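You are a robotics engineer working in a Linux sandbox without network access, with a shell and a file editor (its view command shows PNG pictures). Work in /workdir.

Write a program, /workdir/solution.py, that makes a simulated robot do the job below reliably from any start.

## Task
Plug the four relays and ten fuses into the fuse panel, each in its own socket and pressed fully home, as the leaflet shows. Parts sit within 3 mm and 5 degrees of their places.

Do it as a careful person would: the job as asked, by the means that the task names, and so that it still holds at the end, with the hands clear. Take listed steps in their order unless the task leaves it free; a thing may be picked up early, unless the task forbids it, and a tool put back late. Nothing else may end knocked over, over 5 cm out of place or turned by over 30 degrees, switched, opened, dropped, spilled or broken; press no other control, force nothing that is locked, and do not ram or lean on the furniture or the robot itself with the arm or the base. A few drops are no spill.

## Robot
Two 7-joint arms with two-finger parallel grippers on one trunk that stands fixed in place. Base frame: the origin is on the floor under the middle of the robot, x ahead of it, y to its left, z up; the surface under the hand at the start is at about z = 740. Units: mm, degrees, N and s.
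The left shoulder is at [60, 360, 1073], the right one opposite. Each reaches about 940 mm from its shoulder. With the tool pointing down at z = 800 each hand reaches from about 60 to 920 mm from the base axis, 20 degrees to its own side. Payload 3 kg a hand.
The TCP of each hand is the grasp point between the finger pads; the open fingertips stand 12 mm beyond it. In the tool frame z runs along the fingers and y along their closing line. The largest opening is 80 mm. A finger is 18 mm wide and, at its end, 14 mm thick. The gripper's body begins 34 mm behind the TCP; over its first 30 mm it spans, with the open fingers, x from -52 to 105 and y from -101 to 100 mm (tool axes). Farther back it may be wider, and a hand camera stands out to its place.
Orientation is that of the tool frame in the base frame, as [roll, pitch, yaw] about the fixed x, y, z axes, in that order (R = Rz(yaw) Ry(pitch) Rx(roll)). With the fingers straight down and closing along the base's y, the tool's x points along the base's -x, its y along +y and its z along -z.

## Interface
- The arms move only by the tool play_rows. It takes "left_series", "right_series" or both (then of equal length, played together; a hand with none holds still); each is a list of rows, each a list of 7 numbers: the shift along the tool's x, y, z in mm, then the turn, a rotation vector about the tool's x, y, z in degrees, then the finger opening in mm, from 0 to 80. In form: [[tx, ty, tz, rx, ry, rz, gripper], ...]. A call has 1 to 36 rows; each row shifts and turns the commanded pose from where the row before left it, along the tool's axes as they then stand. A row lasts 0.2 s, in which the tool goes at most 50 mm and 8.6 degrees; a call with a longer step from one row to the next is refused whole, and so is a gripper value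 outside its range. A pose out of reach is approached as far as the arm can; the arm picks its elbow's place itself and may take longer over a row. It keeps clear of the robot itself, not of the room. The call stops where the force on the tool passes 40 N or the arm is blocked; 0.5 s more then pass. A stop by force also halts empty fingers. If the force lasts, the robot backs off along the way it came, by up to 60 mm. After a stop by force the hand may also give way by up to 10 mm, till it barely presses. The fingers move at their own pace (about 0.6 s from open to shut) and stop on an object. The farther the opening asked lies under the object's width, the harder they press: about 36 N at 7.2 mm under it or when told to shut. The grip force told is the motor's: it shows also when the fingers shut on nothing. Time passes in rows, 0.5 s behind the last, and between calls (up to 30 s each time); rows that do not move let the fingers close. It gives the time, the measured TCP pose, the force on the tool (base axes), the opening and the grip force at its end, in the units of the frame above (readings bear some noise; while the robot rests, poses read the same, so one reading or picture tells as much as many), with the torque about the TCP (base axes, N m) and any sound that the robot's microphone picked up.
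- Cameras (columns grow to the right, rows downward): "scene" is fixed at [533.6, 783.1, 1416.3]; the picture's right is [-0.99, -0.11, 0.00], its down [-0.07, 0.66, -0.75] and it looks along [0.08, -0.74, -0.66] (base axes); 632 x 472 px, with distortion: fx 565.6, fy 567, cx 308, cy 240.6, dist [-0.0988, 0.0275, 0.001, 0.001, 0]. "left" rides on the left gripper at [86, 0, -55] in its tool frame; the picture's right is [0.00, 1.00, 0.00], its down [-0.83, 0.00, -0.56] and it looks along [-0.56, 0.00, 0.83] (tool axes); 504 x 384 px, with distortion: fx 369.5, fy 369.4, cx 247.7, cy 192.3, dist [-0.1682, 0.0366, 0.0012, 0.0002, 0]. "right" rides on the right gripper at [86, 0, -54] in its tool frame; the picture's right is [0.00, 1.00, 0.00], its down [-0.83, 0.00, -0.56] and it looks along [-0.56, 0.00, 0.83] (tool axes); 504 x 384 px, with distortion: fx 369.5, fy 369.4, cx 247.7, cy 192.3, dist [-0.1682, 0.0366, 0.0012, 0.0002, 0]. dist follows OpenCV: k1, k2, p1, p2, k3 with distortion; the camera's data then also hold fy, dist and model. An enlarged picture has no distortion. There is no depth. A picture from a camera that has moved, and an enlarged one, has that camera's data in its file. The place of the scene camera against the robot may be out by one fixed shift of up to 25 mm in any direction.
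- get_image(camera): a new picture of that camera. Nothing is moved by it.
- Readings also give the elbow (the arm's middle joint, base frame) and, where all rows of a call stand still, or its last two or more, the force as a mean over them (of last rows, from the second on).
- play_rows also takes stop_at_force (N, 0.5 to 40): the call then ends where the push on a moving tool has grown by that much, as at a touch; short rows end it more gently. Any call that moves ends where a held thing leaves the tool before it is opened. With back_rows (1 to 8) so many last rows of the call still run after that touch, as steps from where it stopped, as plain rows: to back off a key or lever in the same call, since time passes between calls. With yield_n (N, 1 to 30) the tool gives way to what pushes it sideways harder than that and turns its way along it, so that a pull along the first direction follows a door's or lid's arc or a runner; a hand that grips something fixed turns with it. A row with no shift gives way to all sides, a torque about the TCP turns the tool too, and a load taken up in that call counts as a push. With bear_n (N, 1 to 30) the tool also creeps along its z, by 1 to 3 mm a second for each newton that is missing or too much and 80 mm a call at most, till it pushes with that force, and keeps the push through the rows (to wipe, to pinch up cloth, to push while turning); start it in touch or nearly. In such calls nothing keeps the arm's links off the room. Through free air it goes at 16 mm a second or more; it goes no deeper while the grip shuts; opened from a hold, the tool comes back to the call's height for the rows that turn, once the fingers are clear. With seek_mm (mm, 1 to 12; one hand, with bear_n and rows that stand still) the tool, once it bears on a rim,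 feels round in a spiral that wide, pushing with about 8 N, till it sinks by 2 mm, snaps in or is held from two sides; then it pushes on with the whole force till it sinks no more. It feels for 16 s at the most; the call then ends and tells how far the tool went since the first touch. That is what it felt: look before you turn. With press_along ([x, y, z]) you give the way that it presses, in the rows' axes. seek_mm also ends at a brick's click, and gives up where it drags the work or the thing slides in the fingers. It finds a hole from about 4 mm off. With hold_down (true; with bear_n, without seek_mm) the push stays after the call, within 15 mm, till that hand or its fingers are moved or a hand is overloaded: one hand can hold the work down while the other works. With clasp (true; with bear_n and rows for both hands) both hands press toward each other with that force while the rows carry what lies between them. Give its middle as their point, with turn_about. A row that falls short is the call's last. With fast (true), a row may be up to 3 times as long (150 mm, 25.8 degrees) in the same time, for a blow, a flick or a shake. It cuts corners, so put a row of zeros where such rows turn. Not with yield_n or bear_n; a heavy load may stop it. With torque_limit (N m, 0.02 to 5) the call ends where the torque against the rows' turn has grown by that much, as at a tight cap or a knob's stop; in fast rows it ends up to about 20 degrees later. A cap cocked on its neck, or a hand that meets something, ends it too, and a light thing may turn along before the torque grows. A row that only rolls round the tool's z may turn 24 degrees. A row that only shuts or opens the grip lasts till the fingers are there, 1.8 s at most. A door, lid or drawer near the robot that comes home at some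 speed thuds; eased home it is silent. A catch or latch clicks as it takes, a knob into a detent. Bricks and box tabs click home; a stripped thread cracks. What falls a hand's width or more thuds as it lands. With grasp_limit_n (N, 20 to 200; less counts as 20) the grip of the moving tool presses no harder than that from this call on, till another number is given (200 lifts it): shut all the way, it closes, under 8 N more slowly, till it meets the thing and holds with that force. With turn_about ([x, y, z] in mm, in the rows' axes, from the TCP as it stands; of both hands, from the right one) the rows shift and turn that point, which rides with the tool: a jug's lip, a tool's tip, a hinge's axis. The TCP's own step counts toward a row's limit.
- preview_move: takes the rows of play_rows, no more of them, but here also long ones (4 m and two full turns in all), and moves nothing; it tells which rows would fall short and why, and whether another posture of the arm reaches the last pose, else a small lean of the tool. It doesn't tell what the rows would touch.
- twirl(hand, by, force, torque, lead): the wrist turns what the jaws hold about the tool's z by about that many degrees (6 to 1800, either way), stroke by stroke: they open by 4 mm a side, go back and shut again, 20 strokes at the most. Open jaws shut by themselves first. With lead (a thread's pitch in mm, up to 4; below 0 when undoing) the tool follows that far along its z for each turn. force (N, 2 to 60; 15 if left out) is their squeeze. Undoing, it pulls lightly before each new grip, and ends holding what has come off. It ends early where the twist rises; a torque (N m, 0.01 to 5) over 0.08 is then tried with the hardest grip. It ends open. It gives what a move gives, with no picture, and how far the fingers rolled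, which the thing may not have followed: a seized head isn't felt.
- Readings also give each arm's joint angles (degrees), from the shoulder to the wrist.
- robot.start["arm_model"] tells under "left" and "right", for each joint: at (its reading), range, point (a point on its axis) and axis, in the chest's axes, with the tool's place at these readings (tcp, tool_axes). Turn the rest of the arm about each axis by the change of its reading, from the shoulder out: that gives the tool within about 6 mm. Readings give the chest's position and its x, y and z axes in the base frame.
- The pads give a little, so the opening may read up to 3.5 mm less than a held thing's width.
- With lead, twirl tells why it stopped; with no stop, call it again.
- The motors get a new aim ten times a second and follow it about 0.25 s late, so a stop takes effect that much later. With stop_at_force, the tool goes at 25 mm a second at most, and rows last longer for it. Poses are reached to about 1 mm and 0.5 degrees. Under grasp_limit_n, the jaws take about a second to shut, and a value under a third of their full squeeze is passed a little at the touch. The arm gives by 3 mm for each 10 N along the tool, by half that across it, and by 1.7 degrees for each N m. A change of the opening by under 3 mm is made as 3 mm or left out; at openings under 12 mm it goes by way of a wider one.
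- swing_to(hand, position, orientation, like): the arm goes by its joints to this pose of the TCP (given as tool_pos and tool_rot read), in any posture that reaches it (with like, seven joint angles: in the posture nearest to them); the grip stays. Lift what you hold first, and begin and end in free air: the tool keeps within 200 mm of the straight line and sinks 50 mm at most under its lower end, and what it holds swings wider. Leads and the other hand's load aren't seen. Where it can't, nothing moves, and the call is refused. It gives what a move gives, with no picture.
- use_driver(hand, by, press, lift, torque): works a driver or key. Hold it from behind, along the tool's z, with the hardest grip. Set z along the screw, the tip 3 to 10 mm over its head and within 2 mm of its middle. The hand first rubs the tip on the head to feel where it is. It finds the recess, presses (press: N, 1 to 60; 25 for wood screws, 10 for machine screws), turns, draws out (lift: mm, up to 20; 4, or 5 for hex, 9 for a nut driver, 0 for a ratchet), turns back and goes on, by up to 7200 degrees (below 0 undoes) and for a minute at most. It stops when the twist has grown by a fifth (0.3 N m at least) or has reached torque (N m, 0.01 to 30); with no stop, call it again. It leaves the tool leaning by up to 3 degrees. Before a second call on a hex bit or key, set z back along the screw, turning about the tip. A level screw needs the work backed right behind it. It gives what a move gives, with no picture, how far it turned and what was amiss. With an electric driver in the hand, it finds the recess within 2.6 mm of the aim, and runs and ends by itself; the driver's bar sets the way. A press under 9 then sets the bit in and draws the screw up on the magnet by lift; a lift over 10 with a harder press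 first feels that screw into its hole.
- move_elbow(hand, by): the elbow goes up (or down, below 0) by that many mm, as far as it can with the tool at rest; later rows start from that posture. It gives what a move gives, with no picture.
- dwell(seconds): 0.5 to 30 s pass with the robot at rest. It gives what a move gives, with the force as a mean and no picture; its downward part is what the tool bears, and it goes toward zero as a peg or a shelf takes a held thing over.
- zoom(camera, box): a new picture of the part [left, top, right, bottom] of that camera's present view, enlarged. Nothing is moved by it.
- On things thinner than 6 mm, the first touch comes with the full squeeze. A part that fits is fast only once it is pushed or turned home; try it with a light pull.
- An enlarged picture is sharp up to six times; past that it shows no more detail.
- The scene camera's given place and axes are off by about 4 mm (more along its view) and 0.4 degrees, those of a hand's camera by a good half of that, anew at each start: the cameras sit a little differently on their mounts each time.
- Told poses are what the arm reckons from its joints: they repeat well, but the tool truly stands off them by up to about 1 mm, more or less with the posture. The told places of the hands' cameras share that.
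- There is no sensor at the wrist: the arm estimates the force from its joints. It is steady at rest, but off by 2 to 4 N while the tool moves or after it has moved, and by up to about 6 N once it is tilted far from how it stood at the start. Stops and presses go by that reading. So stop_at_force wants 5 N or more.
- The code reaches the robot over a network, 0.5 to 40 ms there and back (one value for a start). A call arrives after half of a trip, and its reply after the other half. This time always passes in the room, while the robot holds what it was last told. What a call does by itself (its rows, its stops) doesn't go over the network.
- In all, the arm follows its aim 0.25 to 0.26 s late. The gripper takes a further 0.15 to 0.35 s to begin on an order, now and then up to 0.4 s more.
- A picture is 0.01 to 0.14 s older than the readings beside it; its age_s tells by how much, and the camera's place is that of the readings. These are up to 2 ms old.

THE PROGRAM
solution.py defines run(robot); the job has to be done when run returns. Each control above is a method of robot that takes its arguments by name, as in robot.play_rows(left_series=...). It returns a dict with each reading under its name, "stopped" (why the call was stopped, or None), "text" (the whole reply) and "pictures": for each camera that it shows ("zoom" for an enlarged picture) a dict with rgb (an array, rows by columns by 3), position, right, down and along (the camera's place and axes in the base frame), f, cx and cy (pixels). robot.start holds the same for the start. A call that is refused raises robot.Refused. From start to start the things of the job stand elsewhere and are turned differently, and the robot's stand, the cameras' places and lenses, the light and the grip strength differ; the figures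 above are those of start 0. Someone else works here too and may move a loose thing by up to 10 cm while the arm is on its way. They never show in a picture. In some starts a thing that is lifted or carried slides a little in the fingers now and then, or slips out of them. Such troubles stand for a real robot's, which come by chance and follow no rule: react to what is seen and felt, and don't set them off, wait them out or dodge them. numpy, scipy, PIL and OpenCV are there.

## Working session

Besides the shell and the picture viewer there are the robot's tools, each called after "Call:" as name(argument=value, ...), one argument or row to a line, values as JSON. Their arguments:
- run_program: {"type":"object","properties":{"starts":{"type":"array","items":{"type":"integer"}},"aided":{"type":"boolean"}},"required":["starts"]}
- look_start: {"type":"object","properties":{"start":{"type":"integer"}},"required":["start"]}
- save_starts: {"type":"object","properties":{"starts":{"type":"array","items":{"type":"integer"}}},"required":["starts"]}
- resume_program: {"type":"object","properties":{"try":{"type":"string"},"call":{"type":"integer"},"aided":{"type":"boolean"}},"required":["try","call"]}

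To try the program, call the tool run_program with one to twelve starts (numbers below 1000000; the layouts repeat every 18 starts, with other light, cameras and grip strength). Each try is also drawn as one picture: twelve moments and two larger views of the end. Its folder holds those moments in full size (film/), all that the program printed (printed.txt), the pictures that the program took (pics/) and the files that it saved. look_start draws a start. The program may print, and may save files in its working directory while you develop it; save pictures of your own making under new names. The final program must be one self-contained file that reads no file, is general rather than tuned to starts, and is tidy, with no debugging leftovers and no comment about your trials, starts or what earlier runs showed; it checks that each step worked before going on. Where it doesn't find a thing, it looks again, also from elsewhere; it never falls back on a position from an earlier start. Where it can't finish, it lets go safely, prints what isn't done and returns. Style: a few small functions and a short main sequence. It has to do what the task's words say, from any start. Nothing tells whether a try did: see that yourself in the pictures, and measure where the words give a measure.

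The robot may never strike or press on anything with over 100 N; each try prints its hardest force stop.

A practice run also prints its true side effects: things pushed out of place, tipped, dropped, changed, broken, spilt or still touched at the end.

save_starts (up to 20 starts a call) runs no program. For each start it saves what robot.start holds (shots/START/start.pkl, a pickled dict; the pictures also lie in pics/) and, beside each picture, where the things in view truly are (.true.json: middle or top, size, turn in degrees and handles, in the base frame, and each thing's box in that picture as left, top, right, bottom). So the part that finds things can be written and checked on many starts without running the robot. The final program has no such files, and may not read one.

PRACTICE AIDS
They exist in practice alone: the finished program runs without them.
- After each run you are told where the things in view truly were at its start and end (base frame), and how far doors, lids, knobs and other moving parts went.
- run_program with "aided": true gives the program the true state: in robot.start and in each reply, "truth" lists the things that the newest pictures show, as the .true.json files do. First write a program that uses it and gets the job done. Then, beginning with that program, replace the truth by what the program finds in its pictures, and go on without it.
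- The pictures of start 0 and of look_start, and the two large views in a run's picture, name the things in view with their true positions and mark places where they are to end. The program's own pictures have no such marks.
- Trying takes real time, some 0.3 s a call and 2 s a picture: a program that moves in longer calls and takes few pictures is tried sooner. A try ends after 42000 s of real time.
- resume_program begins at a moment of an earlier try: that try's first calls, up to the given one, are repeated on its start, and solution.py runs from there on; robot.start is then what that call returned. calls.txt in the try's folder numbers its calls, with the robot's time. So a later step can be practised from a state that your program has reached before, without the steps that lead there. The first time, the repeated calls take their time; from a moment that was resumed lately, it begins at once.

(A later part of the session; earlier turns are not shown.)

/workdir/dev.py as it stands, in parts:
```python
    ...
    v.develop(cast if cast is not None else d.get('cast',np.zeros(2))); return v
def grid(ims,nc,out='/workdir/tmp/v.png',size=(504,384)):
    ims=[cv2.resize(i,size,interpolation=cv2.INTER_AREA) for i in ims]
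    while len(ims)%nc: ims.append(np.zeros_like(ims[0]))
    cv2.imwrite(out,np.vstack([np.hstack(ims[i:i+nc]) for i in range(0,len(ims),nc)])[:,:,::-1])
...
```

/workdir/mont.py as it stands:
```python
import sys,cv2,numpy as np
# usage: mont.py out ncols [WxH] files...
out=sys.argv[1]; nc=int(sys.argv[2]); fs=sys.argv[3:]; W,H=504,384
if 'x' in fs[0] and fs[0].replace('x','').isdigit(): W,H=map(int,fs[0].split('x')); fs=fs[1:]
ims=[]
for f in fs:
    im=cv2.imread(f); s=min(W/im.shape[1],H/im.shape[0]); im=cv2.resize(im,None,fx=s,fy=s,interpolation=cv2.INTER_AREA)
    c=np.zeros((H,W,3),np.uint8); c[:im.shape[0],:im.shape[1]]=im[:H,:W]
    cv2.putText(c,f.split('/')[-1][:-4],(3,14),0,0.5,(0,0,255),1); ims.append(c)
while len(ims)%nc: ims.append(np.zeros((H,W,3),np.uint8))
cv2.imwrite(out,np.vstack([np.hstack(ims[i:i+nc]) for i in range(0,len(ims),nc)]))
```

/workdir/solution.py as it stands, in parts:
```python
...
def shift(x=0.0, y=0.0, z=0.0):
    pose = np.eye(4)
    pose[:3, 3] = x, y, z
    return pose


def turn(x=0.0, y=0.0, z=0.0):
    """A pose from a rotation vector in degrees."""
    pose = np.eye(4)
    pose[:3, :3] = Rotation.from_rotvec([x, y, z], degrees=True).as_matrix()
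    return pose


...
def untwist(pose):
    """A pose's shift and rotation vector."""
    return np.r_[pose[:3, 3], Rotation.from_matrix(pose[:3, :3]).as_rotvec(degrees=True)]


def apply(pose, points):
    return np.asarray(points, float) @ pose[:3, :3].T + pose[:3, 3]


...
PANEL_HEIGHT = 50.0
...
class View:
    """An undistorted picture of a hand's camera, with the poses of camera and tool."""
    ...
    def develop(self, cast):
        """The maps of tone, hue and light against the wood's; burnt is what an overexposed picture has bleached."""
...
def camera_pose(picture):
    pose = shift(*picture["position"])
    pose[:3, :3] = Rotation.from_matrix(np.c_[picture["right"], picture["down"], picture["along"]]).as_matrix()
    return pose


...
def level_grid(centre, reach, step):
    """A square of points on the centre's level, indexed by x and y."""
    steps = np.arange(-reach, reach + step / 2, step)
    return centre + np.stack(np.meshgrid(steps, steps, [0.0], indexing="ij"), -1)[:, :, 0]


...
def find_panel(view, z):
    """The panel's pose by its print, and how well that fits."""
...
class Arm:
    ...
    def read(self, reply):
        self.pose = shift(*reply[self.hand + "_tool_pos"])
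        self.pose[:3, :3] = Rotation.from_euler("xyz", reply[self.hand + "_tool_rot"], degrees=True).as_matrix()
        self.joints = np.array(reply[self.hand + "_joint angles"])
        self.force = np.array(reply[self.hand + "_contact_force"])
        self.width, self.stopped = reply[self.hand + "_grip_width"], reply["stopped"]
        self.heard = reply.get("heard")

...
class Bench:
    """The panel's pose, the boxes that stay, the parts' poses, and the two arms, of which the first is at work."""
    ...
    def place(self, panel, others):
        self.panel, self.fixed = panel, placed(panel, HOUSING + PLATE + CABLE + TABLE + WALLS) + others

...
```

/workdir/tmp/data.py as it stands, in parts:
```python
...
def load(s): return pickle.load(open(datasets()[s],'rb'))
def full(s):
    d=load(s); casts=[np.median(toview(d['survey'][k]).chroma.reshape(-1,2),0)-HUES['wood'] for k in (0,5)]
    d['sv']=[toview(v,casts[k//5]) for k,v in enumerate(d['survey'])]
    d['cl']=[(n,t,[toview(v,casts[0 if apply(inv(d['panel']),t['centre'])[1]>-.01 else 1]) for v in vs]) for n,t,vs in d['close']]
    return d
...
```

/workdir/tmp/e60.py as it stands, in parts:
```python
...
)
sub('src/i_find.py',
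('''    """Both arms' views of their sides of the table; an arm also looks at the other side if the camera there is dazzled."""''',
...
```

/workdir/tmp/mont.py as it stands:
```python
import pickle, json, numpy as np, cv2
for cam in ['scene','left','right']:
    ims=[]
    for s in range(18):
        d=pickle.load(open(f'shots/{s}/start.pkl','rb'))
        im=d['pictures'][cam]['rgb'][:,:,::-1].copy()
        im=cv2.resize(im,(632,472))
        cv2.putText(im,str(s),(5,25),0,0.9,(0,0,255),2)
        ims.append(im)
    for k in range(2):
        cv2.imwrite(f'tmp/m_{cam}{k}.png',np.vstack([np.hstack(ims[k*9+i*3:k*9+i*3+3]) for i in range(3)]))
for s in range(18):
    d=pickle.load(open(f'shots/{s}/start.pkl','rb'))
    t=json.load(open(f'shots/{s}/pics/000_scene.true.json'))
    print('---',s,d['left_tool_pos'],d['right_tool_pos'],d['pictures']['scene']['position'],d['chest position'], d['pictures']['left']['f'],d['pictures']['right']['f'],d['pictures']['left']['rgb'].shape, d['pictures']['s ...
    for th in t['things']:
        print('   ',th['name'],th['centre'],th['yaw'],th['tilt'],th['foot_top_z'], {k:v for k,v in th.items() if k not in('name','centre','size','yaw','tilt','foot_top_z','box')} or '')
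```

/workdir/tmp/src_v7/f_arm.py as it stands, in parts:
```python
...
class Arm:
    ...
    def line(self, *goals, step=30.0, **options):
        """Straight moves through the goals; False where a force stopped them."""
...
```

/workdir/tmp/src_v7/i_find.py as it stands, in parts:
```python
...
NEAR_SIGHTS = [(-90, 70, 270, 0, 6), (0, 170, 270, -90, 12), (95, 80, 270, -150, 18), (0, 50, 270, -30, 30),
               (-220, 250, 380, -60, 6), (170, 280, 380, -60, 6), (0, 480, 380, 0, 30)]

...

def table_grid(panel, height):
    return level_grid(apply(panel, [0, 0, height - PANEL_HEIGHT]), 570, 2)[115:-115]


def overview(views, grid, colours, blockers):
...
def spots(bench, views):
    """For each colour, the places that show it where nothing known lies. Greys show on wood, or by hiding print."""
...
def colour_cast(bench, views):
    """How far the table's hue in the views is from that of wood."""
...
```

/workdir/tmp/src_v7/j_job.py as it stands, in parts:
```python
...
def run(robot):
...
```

```bash
cd /workdir && grep -n -A8 "^def level_grid" solution.py; for d in runs/*_start*; do s=${d##*start}; if [ $((s % 18)) -eq 11 ]; then echo $d $(ls $d/pics 2>/dev/null | grep -c png) $(grep -c "^drag" $d/printed.txt 2>/dev/null); fi; done; cat tmp/times.py; cat src/f_arm.py
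```

```text
498:def level_grid(centre, reach, step):
499-    """A square of points on the centre's level, indexed by x and y."""
500-    steps = np.arange(-reach, reach + step / 2, step)
501-    return centre + np.stack(np.meshgrid(steps, steps, [0.0], indexing="ij"), -1)[:, :, 0]
502-
503-
504-def best_places(image, grid, pattern, yaws, count):
505-    """The poses at which a pattern fits best on an image of the grid, with their scores."""
506-    size, places = len(pattern), []
runs/011_start11 51 0
runs/018_start11 370 33
runs/019_start11 4 0
runs/020_start11 4 0
runs/021_start11 69 1
runs/022_start119 166 0
runs/023_start137 156 0
runs/030_start2009 180 0
runs/033_start3017 164 0
runs/036_start7013 154 0
runs/039_start7013 149 0
runs/040_start9011 140 0
runs/051_start9011 0 0
runs/052_start9011 1 0
runs/053_start9011 0 0
runs/054_start9011 0 0
runs/064_start10019 175 0
runs/065_start10019 4 0
import sys
for run in sys.argv[1:]:
    rows=[l.split() for l in open(f"runs/{run}/calls.txt")]
    t=0; out=[]
    for r in rows:
        d=float(r[1])-t; t=float(r[1])
        k={'play_rows':'p','swing_to':'S','zoom':'Z'}[r[3]]
        out.append((f"\n{r[0]}@{t:.0f}:Z " if k=='Z' else f"{k}{d:.1f} "))
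    print(run); print("\n".join(l for l in "".join(out).split("\n") if True)); print()


# ---------------------------------------------------------------- the arms

def ball_grid(xs, ys, zs, radius):
    return np.array([(*p, radius) for p in itertools.product(xs, ys, zs)], float)


# Balls (x, y, z, radius) that fill the gripper's body, its block, its camera and the wrist.
HAND = np.vstack([ball_grid((-9, 9), np.linspace(-91, 91, 11), (-45, -60, -85), 11),
                  ball_grid((-46, -34), (-12, 0, 12), (-51, -63, -75), 7),
                  ball_grid((89,), (-6, 6), (-65,), 18), ball_grid((45, 65), (0,), (-85,), 14),
                  ball_grid((0,), (0,), (-135, -170), 46), ball_grid((0,), (-75, 75), (-120,), 28)])
FINGER = np.vstack([ball_grid((-7, -2.4, 2.4, 7), (2, 7, 12.4), (9, 4, -3), 2),
                    ball_grid((-5, 0, 5), (2, 7, 12.4), (10,), 2),
                    ball_grid((-5, 5), (13,), (-11,), 5), ball_grid((-5, 5), (20,), (-20, -30), 6.5)])

# Joint angles: those from which a posture is sought, and those of an arm that is drawn back.
SEEDS = np.array([[a, 25, -a / 3, 110, b, 60, c] for a, b in ((10, 0), (60, 20), (50, -125), (10, 120))
                  for c in (-160, -50, 70)], float)
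HOME = np.array([-9, -28, 0, 140, 0, 68, -9], float)


def finger_balls(opening):
    one = FINGER + [0, opening / 2, 0, 0]
    return np.vstack([one, one * [1, -1, 1, 1]])


def room(tools, balls, boxes):
    """For each tool pose, the least distance of the balls that ride with it from the boxes."""
    points = balls[:, :3] @ tools[:, :3, :3].transpose(0, 2, 1) + tools[:, None, :3, 3]
    return (gap(points, boxes) - balls[:, 3]).min(1)


class Arm:
    """An arm with gripper and camera: aim is its commanded pose, pose the measured one, hold a part's in the tool."""

    def __init__(self, robot, hand):
        self.robot, self.hand, self.chain = robot, hand, Chain(robot.start, hand)
        self.side = 1 if hand == "left" else -1
        self.read(robot.start)
        self.aim, self.opening, self.hold = self.pose, 80.0, None
        self.optics = robot.start["pictures"][hand]
        self.lens, self.cast, self.dazzled = inv(self.pose) @ camera_pose(self.optics), np.zeros(2), False

    def ask(self, control, **arguments):
        """Call one of the robot's controls."""
        try:
            return getattr(self.robot, control)(**arguments)
        except self.robot.Refused as refusal:
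            raise Trouble(str(refusal)) from refusal

    def read(self, reply):
        self.pose = shift(*reply[self.hand + "_tool_pos"])
        self.pose[:3, :3] = Rotation.from_euler("xyz", reply[self.hand + "_tool_rot"], degrees=True).as_matrix()
        self.joints = np.array(reply[self.hand + "_joint angles"])
        self.force = np.array(reply[self.hand + "_contact_force"])
        self.width, self.stopped = reply[self.hand + "_grip_width"], reply["stopped"]
        self.heard = reply.get("heard")

    def rows(self, goal, step):
        """Rows that take the aim to the goal; the robot reads them in tenths."""
        start, change = self.aim, untwist(inv(self.aim) @ goal)
        count = max(1, int(np.ceil(max(norm(change[:3]) / step, norm(change[3:]) / min(8, step)))))
        for k in range(1, count + 1):
            row = np.round(untwist(inv(self.aim) @ start @ twist(change * k / count)), 1)
            self.aim = self.aim @ twist(row)
            yield [*row.tolist(), self.opening]

    def line(self, *goals, step=30.0, **options):
        """Straight moves through the goals; False where a force stopped them."""
        way = unit(goals[-1][:3, 3] - ((self.aim,) + goals)[-2][:3, 3])
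        rows = [row for goal in goals for row in self.rows(goal, step)]
        for first in range(0, len(rows), 36):
            self.read(self.ask("play_rows", **{self.hand + "_series": rows[first:first + 36]}, **options))
            if self.stopped:
                touched = shift(*way * ((self.pose[:3, 3] - self.aim[:3, 3]) @ way)) @ self.aim
                self.aim = touched if options else self.pose
                break
        off = untwist(inv(self.aim) @ self.pose)
        if norm(off[:3]) > 3 + 1.2 * norm(self.force) or norm(off[3:]) > 4 + 0.2 * norm(self.force):
            self.aim = self.pose
        return not self.stopped

    def grip(self, opening):
        self.opening = float(np.clip(opening, 0, 80))
        self.line(self.aim)

    def touch(self, goal, force=6.0, step=2.0):
        """Feel toward the goal; True where something was met."""
        return not self.line(goal, step=step, stop_at_force=force)

    def room(self, joints, boxes):
        """For each posture, the least distance of the arm's links and the gripper's body from the boxes."""
        points, _, tools = self.chain.forward(joints)
        links = np.stack([points[:, 3] + t * (points[:, 4] - points[:, 3]) for t in (0, 0.35, 0.7, 1)]
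                         + [points[:, 6] - 110 * tools[:, :3, 2]], 1)
        arm = (gap(links, boxes) - [85, 70, 75, 90, 62]).min(1)
        return np.minimum(arm, room(tools, HAND, boxes))

    def postures(self, goals, boxes):
        """The easiest posture for each goal that keeps the arm off the boxes, and its cost."""
        seeds = np.vstack([SEEDS, self.joints])
        joints, cost = self.chain.solve(np.repeat(goals, len(seeds), 0), np.tile(seeds, (len(goals), 1)))
        fine = np.isfinite(cost)
        if fine.any():
            cost[fine] += np.where(self.room(joints[fine], boxes) > 2, 0, np.inf)
        cost = (cost + np.abs(joints - self.joints).max(1) / 300).reshape(len(goals), -1)
        best = cost.argmin(1)
        return joints.reshape(len(goals), -1, 7)[np.arange(len(goals)), best], cost.min(1)

    def lead_ins(self, starts, ends, boxes):
        """The postures at the starts that suit the ends of the straight moves from there, and their cost."""
        joints, cost = self.postures(ends, boxes)
        joints, more = self.chain.solve(starts, joints, 20)
        return joints, np.maximum(cost, more)

    def clear(self, start, end, boxes):
        """Whether the joints can go straight from one posture to the other."""
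        joints = np.linspace(start, end, 8 + int(np.abs(end - start).max() / 3))
        tips = np.vstack([finger_balls(self.opening)[::3], [0, 0, 15, 22 * (self.hold is not None)]])
        free = np.minimum(self.room(joints, boxes), room(self.chain.forward(joints)[2], tips, boxes))
        return free.min() > min(25, free[[0, -1]].min() - 3)

    def route(self, joints, boxes):
        """The postures by way of which the arm gets to this one, rising where it has to."""
        ends = np.array([self.joints, joints])
        ways = [[]]
        for rise in (50, 120, 220):
            raised, cost = self.chain.solve(shift(-rise / 2, 0, rise) @ self.chain.forward(ends)[2], ends)
            raised = list(raised[np.isfinite(cost)])
            ways += [[one] for one in raised] + [raised]
        for way in ways + [[HOME], raised[:1] + [HOME] + raised[1:]]:
            path = [self.joints, *way, joints]
            if all(self.clear(a, b, boxes) for a, b in zip(path, path[1:])):
                return path[1:]
        raise Trouble("no free way for the arm")

    def swing(self, joints, goal=None):
        """One move by the joints: in halves where the tool would stray far, by rows where it is refused."""
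        tools = self.chain.forward(np.linspace(self.joints, joints, 9))[2]
        stray = tools[:, :3, 3] - np.linspace(tools[0, :3, 3], tools[-1, :3, 3], 9)
        if norm(stray, axis=1).max() > 140 or tools[:, 2, 3].min() < tools[[0, -1], 2, 3].min() - 30:
            self.swing((self.joints + joints) / 2)
            return self.swing(joints, goal)
        goal = tools[-1] if goal is None else goal
        angles = Rotation.from_matrix(goal[:3, :3]).as_euler("xyz", degrees=True)
        try:
            self.read(self.ask("swing_to", hand=self.hand, position=goal[:3, 3].tolist(),
                               orientation=angles.tolist(), like=joints.tolist()))
            self.aim = self.pose if self.stopped else goal
        except Trouble:
            log("REFUSED", self.hand, self.joints, joints, untwist(self.pose), untwist(goal))
            self.line(*tools[1:-1], goal)
            log("  after", self.joints, untwist(inv(goal) @ self.pose), self.stopped)
        if self.stopped or norm(untwist(inv(goal) @ self.pose)) > 6:
            log("STOPPED", self.hand, self.stopped, self.joints, joints, untwist(self.pose), untwist(goal), self.force)
            raise Trouble(self.stopped or "the arm fell short")

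    def travel(self, joints, boxes, goal=None):
        """Go to a posture by a free way."""
        *way, last = self.route(joints, boxes)
        for posture in way:
            self.swing(posture)
        self.swing(last, goal)

    def go(self, goals, boxes, dislike=0.0):
        """Travel to the easiest of the goals."""
        joints, cost = self.postures(np.array(goals), boxes)
        best = np.argmin(cost + dislike)
        if not np.isfinite((cost + dislike)[best]):
            raise Trouble("out of reach")
        self.travel(joints[best], boxes, goals[best])

    def approach(self, start, end, boxes):
        """Travel to a pose in the posture that suits the end of the straight move from there."""
        (joints,), (cost,) = self.lead_ins(start[None], end[None], boxes)
        if not np.isfinite(cost):
            raise Trouble("out of reach")
        self.travel(joints, boxes, start)

    def view_from_above(self, point, distance, boxes, yaws=range(-180, 180, 30), liked=30, unlike=None):
        """Take the camera to where it looks down on the point past the boxes, if need be unlike another view."""
        choices = np.array(list(itertools.product(yaws, (42, 30, 18, 6, -6))))
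        goals = np.array([self.eye_on(point, distance, yaw, lean) for yaw, lean in choices])
        eyes, around = (goals @ self.lens)[:, :3, 3], point + [(x, y, 0) for x in (-14, 0, 14) for y in (-14, 0, 14)]
        dislike = 6 * hidden(around, eyes[:, None], boxes).mean(1) + np.abs(liked - choices[:, 1]) / 20
        if unlike is not None:
            dislike += 5 * np.exp(-(2.5 * norm(eyes - unlike.eye, axis=1) / distance) ** 2)
        dislike[room(goals, finger_balls(self.opening), boxes) < 15] = np.inf
        self.go(goals, boxes, dislike)

    def eye_on(self, point, distance, yaw, lean):
        """The tool pose that has the point in the middle of the picture."""
        tool = hand_pose((0, 0, 0), yaw, lean)
        return shift(*(point - apply(tool @ self.lens, [0, 0, distance]))) @ tool

    def look(self, point=None, span=None):
        """A picture: the whole view, or a span of so many mm round a point."""
        size = np.array(self.optics["rgb"].shape[1::-1], float)
        middle, half = size / 2, size / 2
        if point is not None:
            local = apply(inv(self.pose @ self.lens), point)
            flat = local[:2] / max(local[2], 1)
            bend = 1 + self.optics["dist"][0] * flat @ flat + self.optics["dist"][1] * (flat @ flat) ** 2
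            half = half * np.clip(self.optics["f"] * span / max(local[2], 1) / size[1], 1 / 6, 1)
            middle = np.clip(self.optics["f"] * flat * bend + [self.optics["cx"], self.optics["cy"]], half, size - half)
        frame = np.round(np.r_[middle - half, middle + half]).astype(int).tolist()
        return View(self.ask("zoom", camera=self.hand, box=frame)["pictures"]["zoom"], self)
```

```bash
cd /workdir && cat > tmp/t71.py <<'EOF'
# ortho mosaics of the first wide tour of each layout, to see the table's edges
import json, glob, sys, numpy as np, cv2
tiles = []
for d in sorted(glob.glob("runs/06[34]_start*")):
    xs, ys = np.arange(250, 1250, 4.0), np.arange(800, -800, -4.0)
    G = np.stack(np.meshgrid(xs, ys, indexing="ij"), -1)
    G = np.concatenate([G, np.full(G.shape[:2] + (1,), 740.0)], -1)
    stack = []
    for f in sorted(glob.glob(d + "/pics/*_zoom.json"), key=lambda f: int(f.split("/")[-1].split("_")[0]))[:40]:
        j = json.load(open(f))
        if j["f"] > 360 or j["position"][2] < 1040: continue
        im = cv2.imread(f[:-4] + "png").astype(np.float32)
        L = (G - j["position"]) @ np.array([j["right"], j["down"], j["along"]]).T
        uv = (L[..., :2] / np.maximum(L[..., 2:], 1) * j["f"] + [j["cx"], j["cy"]]).astype(np.float32)
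        ok = (uv[..., 0] > 2) & (uv[..., 0] < 500) & (uv[..., 1] > 2) & (uv[..., 1] < 270)
        o = cv2.remap(im, uv, None, cv2.INTER_LINEAR); o[~ok] = np.nan
        stack.append(o)
    m = np.nan_to_num(np.nanmedian(stack, 0)).astype(np.uint8)
    for x in (350, 400): cv2.line(m, (0, (x - 250) // 4), (20, (x - 250) // 4), (0, 0, 255), 1)
    m = np.ascontiguousarray(m[::-1])
    cv2.putText(m, d[-5:] + " L%d" % (int(d[-5:]) % 18), (2, 14), 0, 0.5, (0, 0, 255), 1)
    tiles.append(m)
rows = [np.hstack(tiles[k:k + 5] + [tiles[0] * 0] * (5 - len(tiles[k:k + 5]))) for k in range(0, len(tiles), 5)]
cv2.imwrite("tmp/v.png", np.vstack(rows))
EOF
python tmp/t71.py 2>&1 | grep -v Warn | head
```

```text
  m = np.nan_to_num(np.nanmedian(stack, 0)).astype(np.uint8)
```

View /workdir/tmp/v.png

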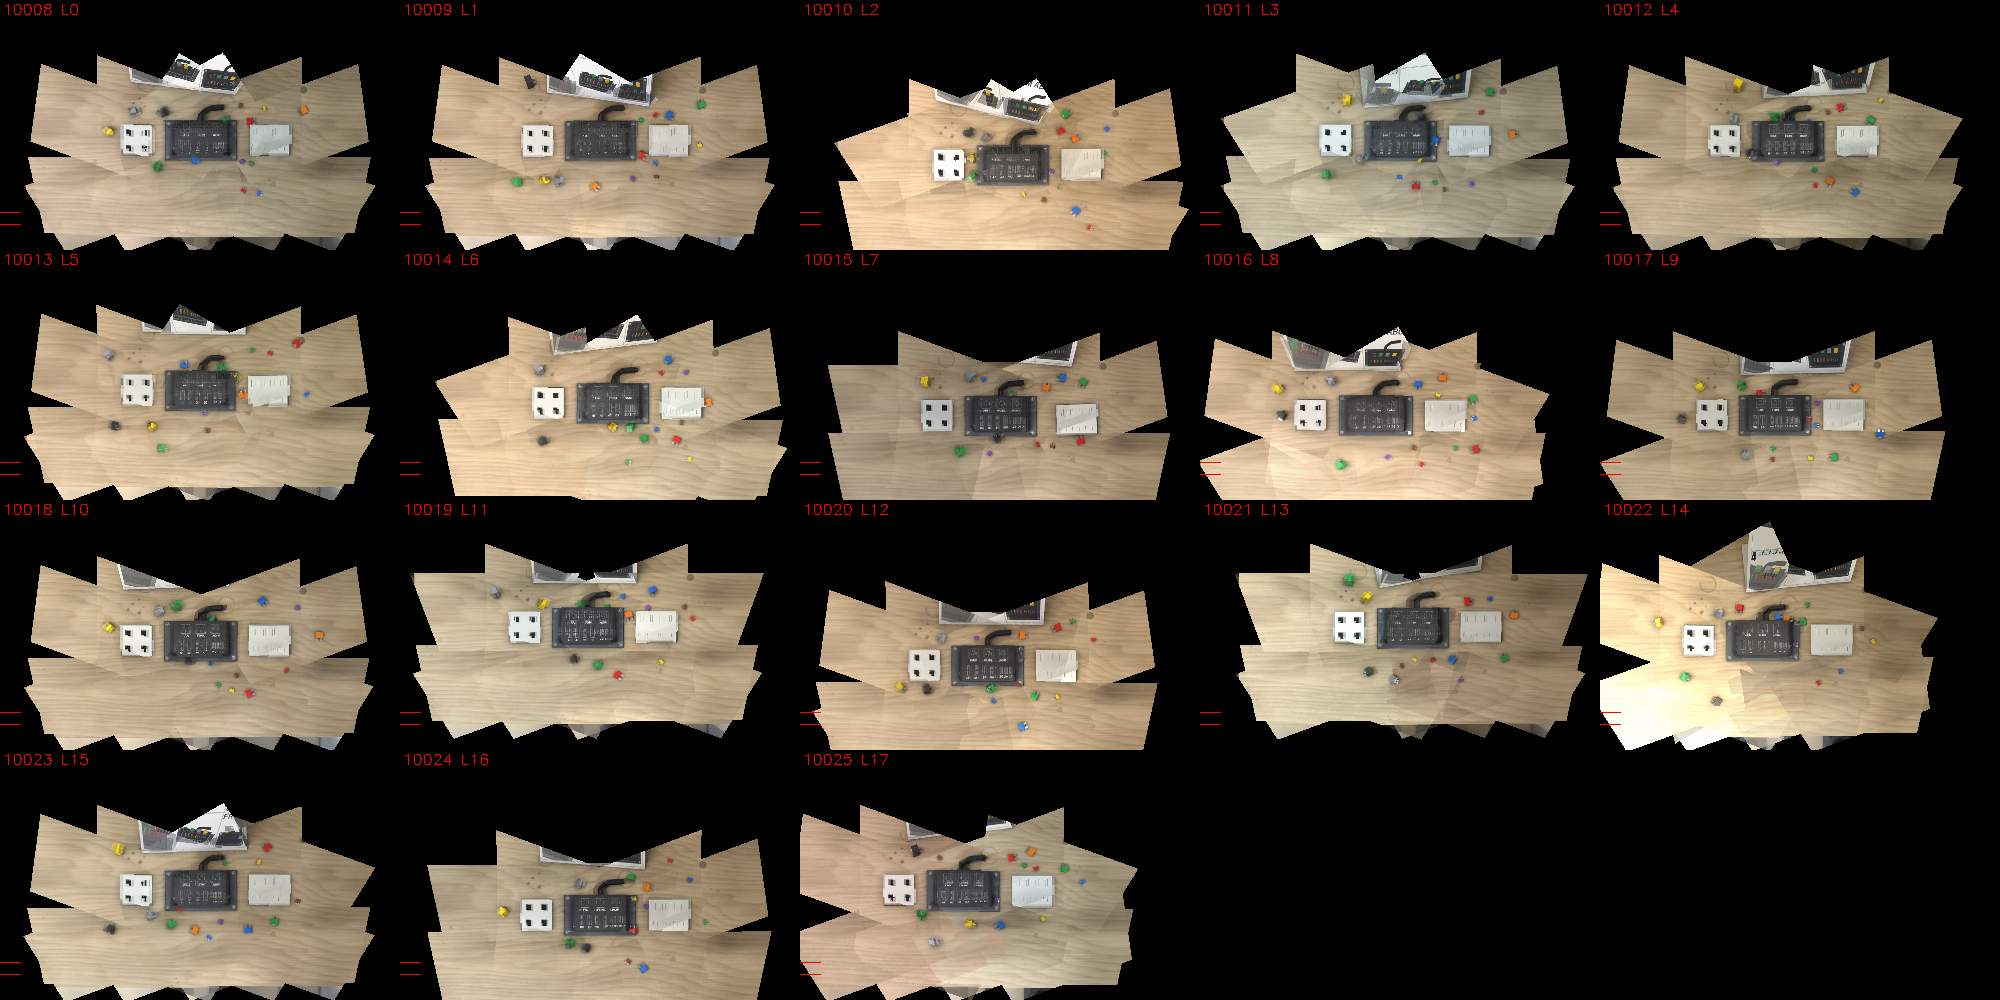

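```bash
cd /workdir && cat > tmp/t72.py <<'EOF'
import json, glob, sys, numpy as np, subprocess, shutil
out = []
for d in "022_start119 023_start137 030_start2009 033_start3017 036_start7013 039_start7013 040_start9011 064_start10019".split():
    fs = sorted(glob.glob(f"runs/{d}/pics/*_zoom.json"), key=lambda f: int(f.split("/")[-1].split("_")[0]))
    got = []
    for k, f in enumerate(fs):
        j = json.load(open(f))
        w = np.array(j["along"]) + (252 - j["cx"]) / j["f"] * np.array(j["right"]) + (192 - j["cy"]) / j["f"] * np.array(j["down"])
        p = np.array(j["position"]); q = p + (746 - p[2]) / w[2] * w
        if j["f"] > 500 and 780 < q[0] < 850 and -115 < q[1] < -10:
            got.append((f, q.round()[:2]))
    print(d, [(f.split("/")[-1][:4], q.tolist()) for f, q in got])
    late = [f for f, q in got if int(f.split("/")[-1].split("_")[0]) > 0.5 * int(fs[-1].split("/")[-1].split("_")[0])]
    early = [f for f, q in got if abs(q[1] + 29) < 15][:1]
    for tag, f in (("a", early), ("b", late[:1])):
        if f:
            name = f"tmp/z_{d[:3]}{tag}.png"; shutil.copy(f[0][:-4] + "png", name); out.append(name)
subprocess.run(["python", "mont.py", "tmp/v.png", "4", "480x366"] + out)
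EOF
python tmp/t72.py; grep -h -A3 "^drag green blade" runs/0*/printed.txt | head -40
```

```text
022_start119 [('090_', [824.0, -28.0]), ('092_', [824.0, -29.0]), ('106_', [787.0, -114.0]), ('108_', [787.0, -112.0]), ('403_', [787.0, -114.0]), ('674_', [822.0, -29.0]), ('676_', [822.0, -28.0]), ('679_', [822.0, -28.0]), ('681_', [822.0, -27.0]), ('689_', [822.0, -28.0]), ('691_', [822.0, -26.0]), ('694_', [822.0, -28.0]), ('696_', [822.0, -27.0]), ('699_', [822.0, -28.0]), ('701_', [822.0, -26.0]), ('709_', [822.0, -28.0]), ('711_', [822.0, -27.0]), ('714_', [822.0, -28.0]), ('716_', [822.0, -27.0]), ('720_', [822.0, -29.0]), ('722_', [822.0, -27.0]), ('729_', [822.0, -28.0]), ('731_', [822.0, -26.0]), ('735_', [822.0, -28.0]), ('737_', [822.0, -27.0]), ('740_', [822.0, -28.0]), ('742_', [822.0, -27.0])]
023_start137 [('091_', [822.0, -29.0]), ('095_', [825.0, -30.0]), ('112_', [783.0, -113.0]), ('468_', [789.0, -114.0]), ('772_', [820.0, -114.0]), ('774_', [819.0, -108.0]), ('784_', [826.0, -84.0]), ('787_', [826.0, -78.0]), ('791_', [832.0, -80.0])]
030_start2009 [('128_', [788.0, -114.0]), ('130_', [788.0, -114.0]), ('143_', [823.0, -27.0]), ('145_', [821.0, -27.0]), ('837_', [823.0, -100.0]), ('839_', [823.0, -100.0]), ('845_', [822.0, -90.0]), ('850_', [823.0, -92.0]), ('852_', [823.0, -92.0]), ('873_', [821.0, -93.0]), ('875_', [820.0, -92.0])]
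033_start3017 [('111_', [789.0, -114.0]), ('126_', [824.0, -27.0]), ('128_', [821.0, -32.0]), ('453_', [783.0, -112.0]), ('824_', [825.0, -105.0]), ('826_', [822.0, -110.0]), ('830_', [828.0, -92.0])]
036_start7013 [('108_', [785.0, -112.0]), ('111_', [789.0, -112.0]), ('122_', [818.0, -27.0]), ('125_', [824.0, -26.0]), ('801_', [820.0, -47.0]), ('803_', [826.0, -46.0]), ('813_', [822.0, -107.0]), ('815_', [827.0, -108.0]), ('818_', [819.0, -98.0])]
039_start7013 [('109_', [785.0, -112.0]), ('112_', [789.0, -112.0]), ('124_', [819.0, -27.0]), ('126_', [824.0, -26.0]), ('835_', [819.0, -108.0]), ('837_', [825.0, -106.0])]
040_start9011 [('111_', [784.0, -114.0]), ('124_', [822.0, -31.0]), ('126_', [820.0, -28.0]), ('816_', [823.0, -108.0]), ('818_', [820.0, -105.0]), ('821_', [823.0, -95.0])]
064_start10019 [('112_', [786.0, -112.0]), ('124_', [820.0, -30.0]), ('126_', [821.0, -26.0]), ('763_', [820.0, -110.0]), ('765_', [822.0, -106.0])]
```

View /workdir/tmp/v.png

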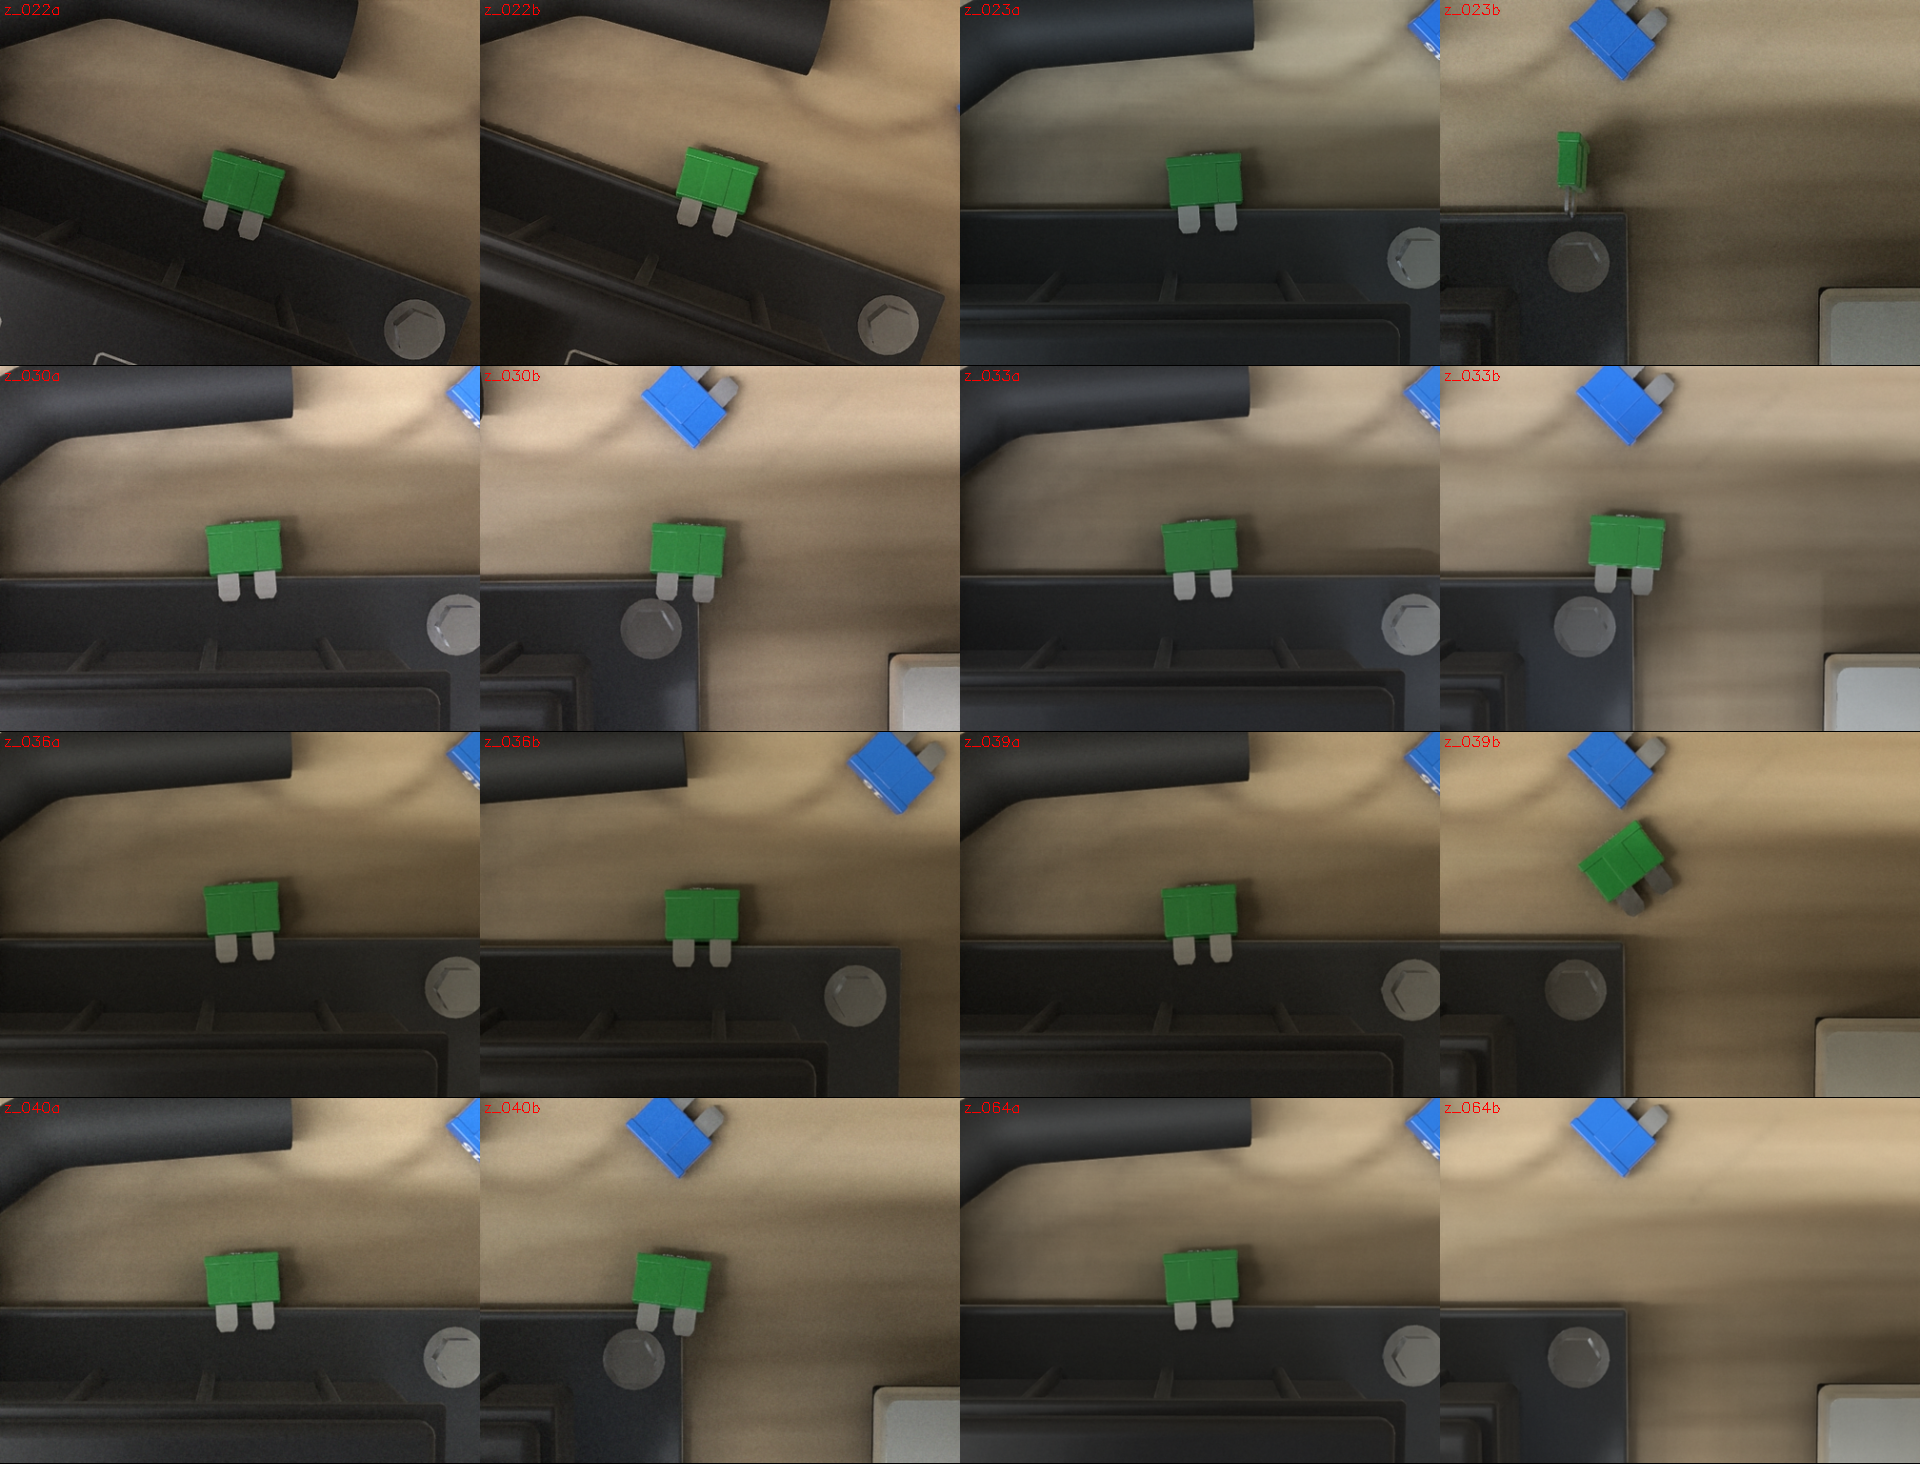

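```bash
cd /workdir && python - <<'EOF'
import re
p = "src/i_find.py"
s = open(p).read()
s = s.replace('''def table_grid(panel, height):
    return level_grid(apply(panel, [0, 0, height - PANEL_HEIGHT]), 570, 2)[115:-115]
''', '''def table_grid(panel, height):
    """Points over the table, from its front edge to behind the leaflet's foot."""
    return level_grid(apply(panel, [0, 0, height - PANEL_HEIGHT]), 570, 2)[97:-115]
''')
s = s.replace('''               (-220, 250, 380, -60, 6), (170, 280, 380, -60, 6), (0, 480, 380, 0, 30)]''',
              '''               (-290, 110, 380, 0, 30), (-220, 250, 380, -60, 6), (170, 280, 380, -60, 6), (0, 480, 380, 0, 30)]''')
open(p, "w").write(s)
EOF
diff -r src tmp/src_v7; ./final.sh tmp/final_v8.py; grep -n -A22 "^def best_places" tmp/final_v8.py; cmp solution.py tmp/final_v7.py && echo "solution.py is still v7"
cat > tmp/t73.py <<'EOF'
import json, glob, sys, types, numpy as np, cv2
sys.path.insert(0, "tmp")
import final_v8 as S
def view_of(f):
    j = json.load(open(f)); j["rgb"] = cv2.imread(f[:-4] + "png")[..., ::-1].copy()
    lens = S.shift(86, 0, -54.5); lens[:3, :3] = np.array([[0, 1, 0], [-0.8290, 0, -0.5592], [-0.5592, 0, 0.8290]]).T
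    arm = types.SimpleNamespace(lens=lens, pose=S.camera_pose(j) @ np.linalg.inv(lens), width=80.0, cast=np.zeros(2))
    return S.View(j, arm), j
def bench_of(fs):
    pose, q = S.find_panel(view_of(fs[0])[0], 790.0)
    bench = S.Bench.__new__(S.Bench); bench.poses, bench.home = {}, set()
    panel = S.shift(*pose[:3, 3]) @ S.turn(z=S.untwist(pose)[5]); bench.place(panel, [])
    return bench, q
def strip(bench, views):
    for v in views: v.develop(S.colour_cast(bench, [v]))
    return {c: [S.apply(np.linalg.inv(bench.panel), p)[:2].round().tolist() for p in ps if p[0] - bench.panel[0, 3] < -325] for c, ps in S.spots(bench, views).items()}
for d in sorted(glob.glob("runs/06[34]_start*")):
    fs = sorted(glob.glob(d + "/pics/*_zoom.json"), key=lambda f: int(f.split("/")[-1].split("_")[0]))
    bench, q = bench_of(fs)
    wide = [v for v, j in map(view_of, fs[1:36]) if j["f"] < 360][-10:]
    print(d, S.untwist(bench.panel)[[0, 1, 5]].round(1), round(q, 2), len(wide), {c: p for c, p in strip(bench, wide).items() if p}, flush=True)
    if "10019" in d:
        for ns in ((772, 774, 776, 778, 780, 783, 785, 787, 789, 791), (798, 800, 802, 804, 806, 808, 810, 813, 815, 817, 819, 821, 824, 826)):
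            print("   later tour", {c: p for c, p in strip(bench, [view_of(f"{d}/pics/{n}_zoom.json")[0] for n in ns]).items() if p})
EOF
python tmp/t73.py
```

```text
diff -r src/i_find.py tmp/src_v7/i_find.py
9c9
<                (-290, 110, 380, 0, 30), (-220, 250, 380, -60, 6), (170, 280, 380, -60, 6), (0, 480, 380, 0, 30)]
---
>                (-220, 250, 380, -60, 6), (170, 280, 380, -60, 6), (0, 480, 380, 0, 30)]
44,45c44
<     """Points over the table, from its front edge to behind the leaflet's foot."""
<     return level_grid(apply(panel, [0, 0, height - PANEL_HEIGHT]), 570, 2)[97:-115]
---
>     return level_grid(apply(panel, [0, 0, height - PANEL_HEIGHT]), 570, 2)[115:-115]
504:def best_places(image, grid, pattern, yaws, count):
505-    """The poses at which a pattern fits best on an image of the grid, with their scores."""
506-    size, places = len(pattern), []
507-    image = np.pad(image.astype(np.float32), size // 2)
508-    for yaw in yaws:
509-        rotation = cv2.getRotationMatrix2D((size // 2,) * 2, yaw, 1)
510-        template = cv2.warpAffine(pattern.astype(np.float32), rotation, (size, size))
511-        score = cv2.matchTemplate(image, template, cv2.TM_CCORR) / pattern[pattern > 0].sum()
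512-        peaks = np.argwhere((score == cv2.dilate(score, np.ones((7, 7)))) & (score >= 0.6 * score.max()))
513-        places += [(score[i, j], shift(*grid[i, j]) @ turn(z=yaw)) for i, j in peaks[:200]]
514-    return sorted(places, key=lambda place: -place[0])[:count]
515-
516-
517-def find_panel(view, z):
518-    """The panel's pose by its print, and how well that fits."""
519-    grid = level_grid(view.on_level(view.centre, z), 260, 1)
520-    grey = cv2.GaussianBlur(view.tone.mean(2), (0, 0), 0.3 * view.scale(grid[260, 260]))
521-    pixels = view.project(grid)
522-    lines = cv2.morphologyEx(sample(grey, pixels), cv2.MORPH_TOPHAT, np.ones((4, 4)))
523-    lines = np.minimum(lines, 0.15) * view.inside(pixels)
524-    pattern = np.zeros((241, 241))
525-    pattern[tuple(np.round(PRINT[:, :2] + 120).astype(int).T)] = 1
526-    pattern = cv2.GaussianBlur(pattern, (0, 0), 1.3) - cv2.GaussianBlur(pattern, (0, 0), 3)
solution.py is still v7
runs/063_start10008 [685.9  -1.1   0. ] 0.96 10 {}
runs/063_start10009 [684.7   3.5  -0. ] 0.98 10 {}
runs/063_start10010 [ 5.885e+02 -4.850e+01  1.000e-01] 0.97 10 {}
runs/063_start10011 [6.824e+02 1.400e+00 1.000e-01] 0.87 10 {}
runs/063_start10012 [6.818e+02 5.070e+01 1.000e-01] 0.9 10 {}
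runs/063_start10013 [6.828e+02 6.500e+00 6.000e-01] 0.93 10 {}
runs/063_start10014 [ 6.337e+02 -4.810e+01  1.000e-01] 0.97 10 {}
runs/063_start10015 [583.8   1.9  -0. ] 1.0 10 {}
runs/063_start10016 [5.843e+02 9.650e+01 2.000e-01] 1.0 10 {}
runs/064_start10017 [5.868e+02 1.025e+02 1.000e-01] 0.99 10 {}
runs/064_start10018 [6.84e+02 1.90e+00 1.00e-01] 0.94 10 {}
runs/064_start10019 [7.366e+02 5.190e+01 1.000e-01] 0.93 10 {}
   later tour {'green': [[-364.0, -156.0]]}
   later tour {'green': [[-372.0, -156.0]], 'plain': [[-328.0, -11.0]]}
runs/064_start10020 [584.9  51.4  -0. ] 0.99 10 {}
runs/064_start10021 [ 7.366e+02 -4.700e+01 -1.000e-01] 0.95 10 {}
runs/064_start10022 [687.4 150.3  -0. ] 0.98 10 {}
runs/064_start10023 [ 6.873e+02 -3.000e-01 -1.000e-01] 0.95 10 {}
runs/064_start10024 [5.868e+02 1.300e+00 1.000e-01] 0.99 10 {}
runs/064_start10025 [6.820e+02 1.492e+02 1.000e-01] 0.95 10 {}
```

```bash
cd /workdir && cat build.sh final.sh src/x_full.py src/x_stick.py; sed -n 1,200p src/d_locate.py | grep -n -A32 "^def lying"
```

```text
#!/bin/sh
cd /workdir; cat src/[a-w]_*.py src/x_$1.py > solution.py; python -m pyflakes solution.py 2>/dev/null || python -c "import ast;ast.parse(open('solution.py').read())"
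#!/bin/sh
cd /workdir; cat src/[a-w]_*.py | grep -v -E '^\s*(log\(|note\(|for view in views: note\()' > ${1:-solution.py}
python -c "import ast;ast.parse(open('${1:-solution.py}').read())"; awk 'length>120{print FILENAME":"NR": "$0}' ${1:-solution.py}

import pickle, time, traceback
NOTES=[]; CLOCK=[0]; LOG=open('log.txt','w')
def log(*a):
    print(int(CLOCK[0]),*[np.round(x,2) if isinstance(x,(float,np.ndarray,np.floating)) else x for x in a],file=LOG,flush=True)
def keep(v):
    d=dict(v.__dict__); [d.pop(k) for k in ('tone','chroma','light','burnt','clipped')]; d['fingers']=[tuple(b) for b in d['fingers']]; return d
_look=Arm.look
def look(self,*a):
    v=_look(self,*a); v.cast=self.cast; return v
Arm.look=look
_read=Arm.read
def read(self,r):
    CLOCK[0]=r['time']; _read(self,r)
    if self.stopped and 'touch' not in self.stopped and 'grown' not in self.stopped: log('    stop:',self.stopped[:90],self.force)
Arm.read=read
def note(what,part,view,**k):
    NOTES.append((what,part.name,keep(view),k)); 
    if what!='survey': log('    note',len(NOTES)-1)
_run=run
def run(robot):
    np.set_printoptions(precision=2,suppress=True,linewidth=200)
    try: _run(robot)
    except Exception as e:
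        log('CRASH',traceback.format_exc()); print('CRASH',repr(e))
    pickle.dump(NOTES,open('notes.pkl','wb'))

def run(robot):
    np.set_printoptions(precision=2,suppress=True,linewidth=200)
    bench=Bench(robot); bench.arms[1].swing(HOME)
    a=bench.arms[0]; rng=np.random.default_rng(0)
    a.go([hand_pose((660,-40,850),90,-10)],[]); a.grip(20)
    for z in (850,803):
        goal=hand_pose((660,-40,z),90,-10)
        for name in ('plain4','plain10','slow4'):
            E=[]
            for k in range(8):
                t=moved(goal,np.r_[rng.uniform(-1,1,2),-4])
                a.line(moved(a.aim,5*UP),moved(goal,np.r_[rng.uniform(-4,4,2),3]),step=5)
                if name=='plain4': a.line(moved(t,8*UP),t,step=3,stop_at_force=8)
                if name=='plain10': a.line(moved(t,14*UP),t,step=3,stop_at_force=8)
                if name=='slow4': a.line(moved(t,8*UP),t,step=1,stop_at_force=8)
                E.append((a.pose-t)[:3,3])
            print(z,name,np.mean(E,0),np.std(E,0),np.array(E)[:,0],np.array(E)[:,1])
    print(a.stopped,a.force)
    a.line(moved(a.aim,50*UP))
46:def lying(shape, tilt=0):
47-    """A part's poses on the level z = 0, its middle over the origin: on its sides (so tilted), its head, its pins."""
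48-    sides = [turn(y=90 + tilt) @ turn(z=roll) for roll in (90, 0, 270, 180)[:4 // len(shape.turns)]]
49-    rests = [rest @ shift(*-shape.middle) for rest in sides + [turn(x=180), np.eye(4)]]
50-    return [shift(z=-lowest(shape, rest)) @ rest for rest in rests]
51-
52-
53-def lowest(shape, pose):
54-    return min((b.pose[2, 3] - np.abs(b.pose[2, :3]) @ b.half) for b in placed(pose, shape.boxes))
55-
56-
57-def turned(pose, middle, rotation):
58-    """A part's pose, turned about its middle by a rotation vector of the base frame."""
59-    point = apply(pose, middle)
60-    return shift(*point) @ turn(*rotation) @ shift(*-point) @ pose
61-
62-
63-def fit_about(part, views, foot, floor, blockers):
64-    """Fit a part that lies about the point foot: the score, the share of its contour that is seen, and its pose."""
65-    shape, step = part.shape, part.shape.radius / 16
66-    coarse, fine = ([Clues(view, part, foot, blockers, fineness) for view in views] for fineness in (1.1 / step, 2.5))
67-    play = level_grid(np.zeros(3), 1.2, 0.4).reshape(-1, 3)
68-
69-    def likeliest(poses, reach, rises):
70-        offsets = (level_grid(np.zeros(3), reach * step, step)[..., None, :] + np.outer(rises, UP)).reshape(-1, 3)
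71-        scores = np.array([sum(clues.scores(pose, offsets) for clues in coarse) for pose in poses])
72-        scores = scores - 0.002 * np.abs(offsets[:, 2])
73-        return [shift(*offsets[scores[k].argmax()]) @ poses[k] for k in np.argsort(-scores.max(1))[:6]]
74-
75-    def refined(guess, tilt):
76-        pose, share = fit_part(shape, views, guess, blockers, (3, 3, 1.5, tilt, tilt, 6))
77-        doubt = 0.06 * (np.abs(pose[2, :3]).max() < 0.999) + 0.1 * max(floor - 3 - lowest(shape, pose), 0)
78-        return np.mean([clues.scores(pose, play).max() for clues in fine]) - doubt, share, pose
```

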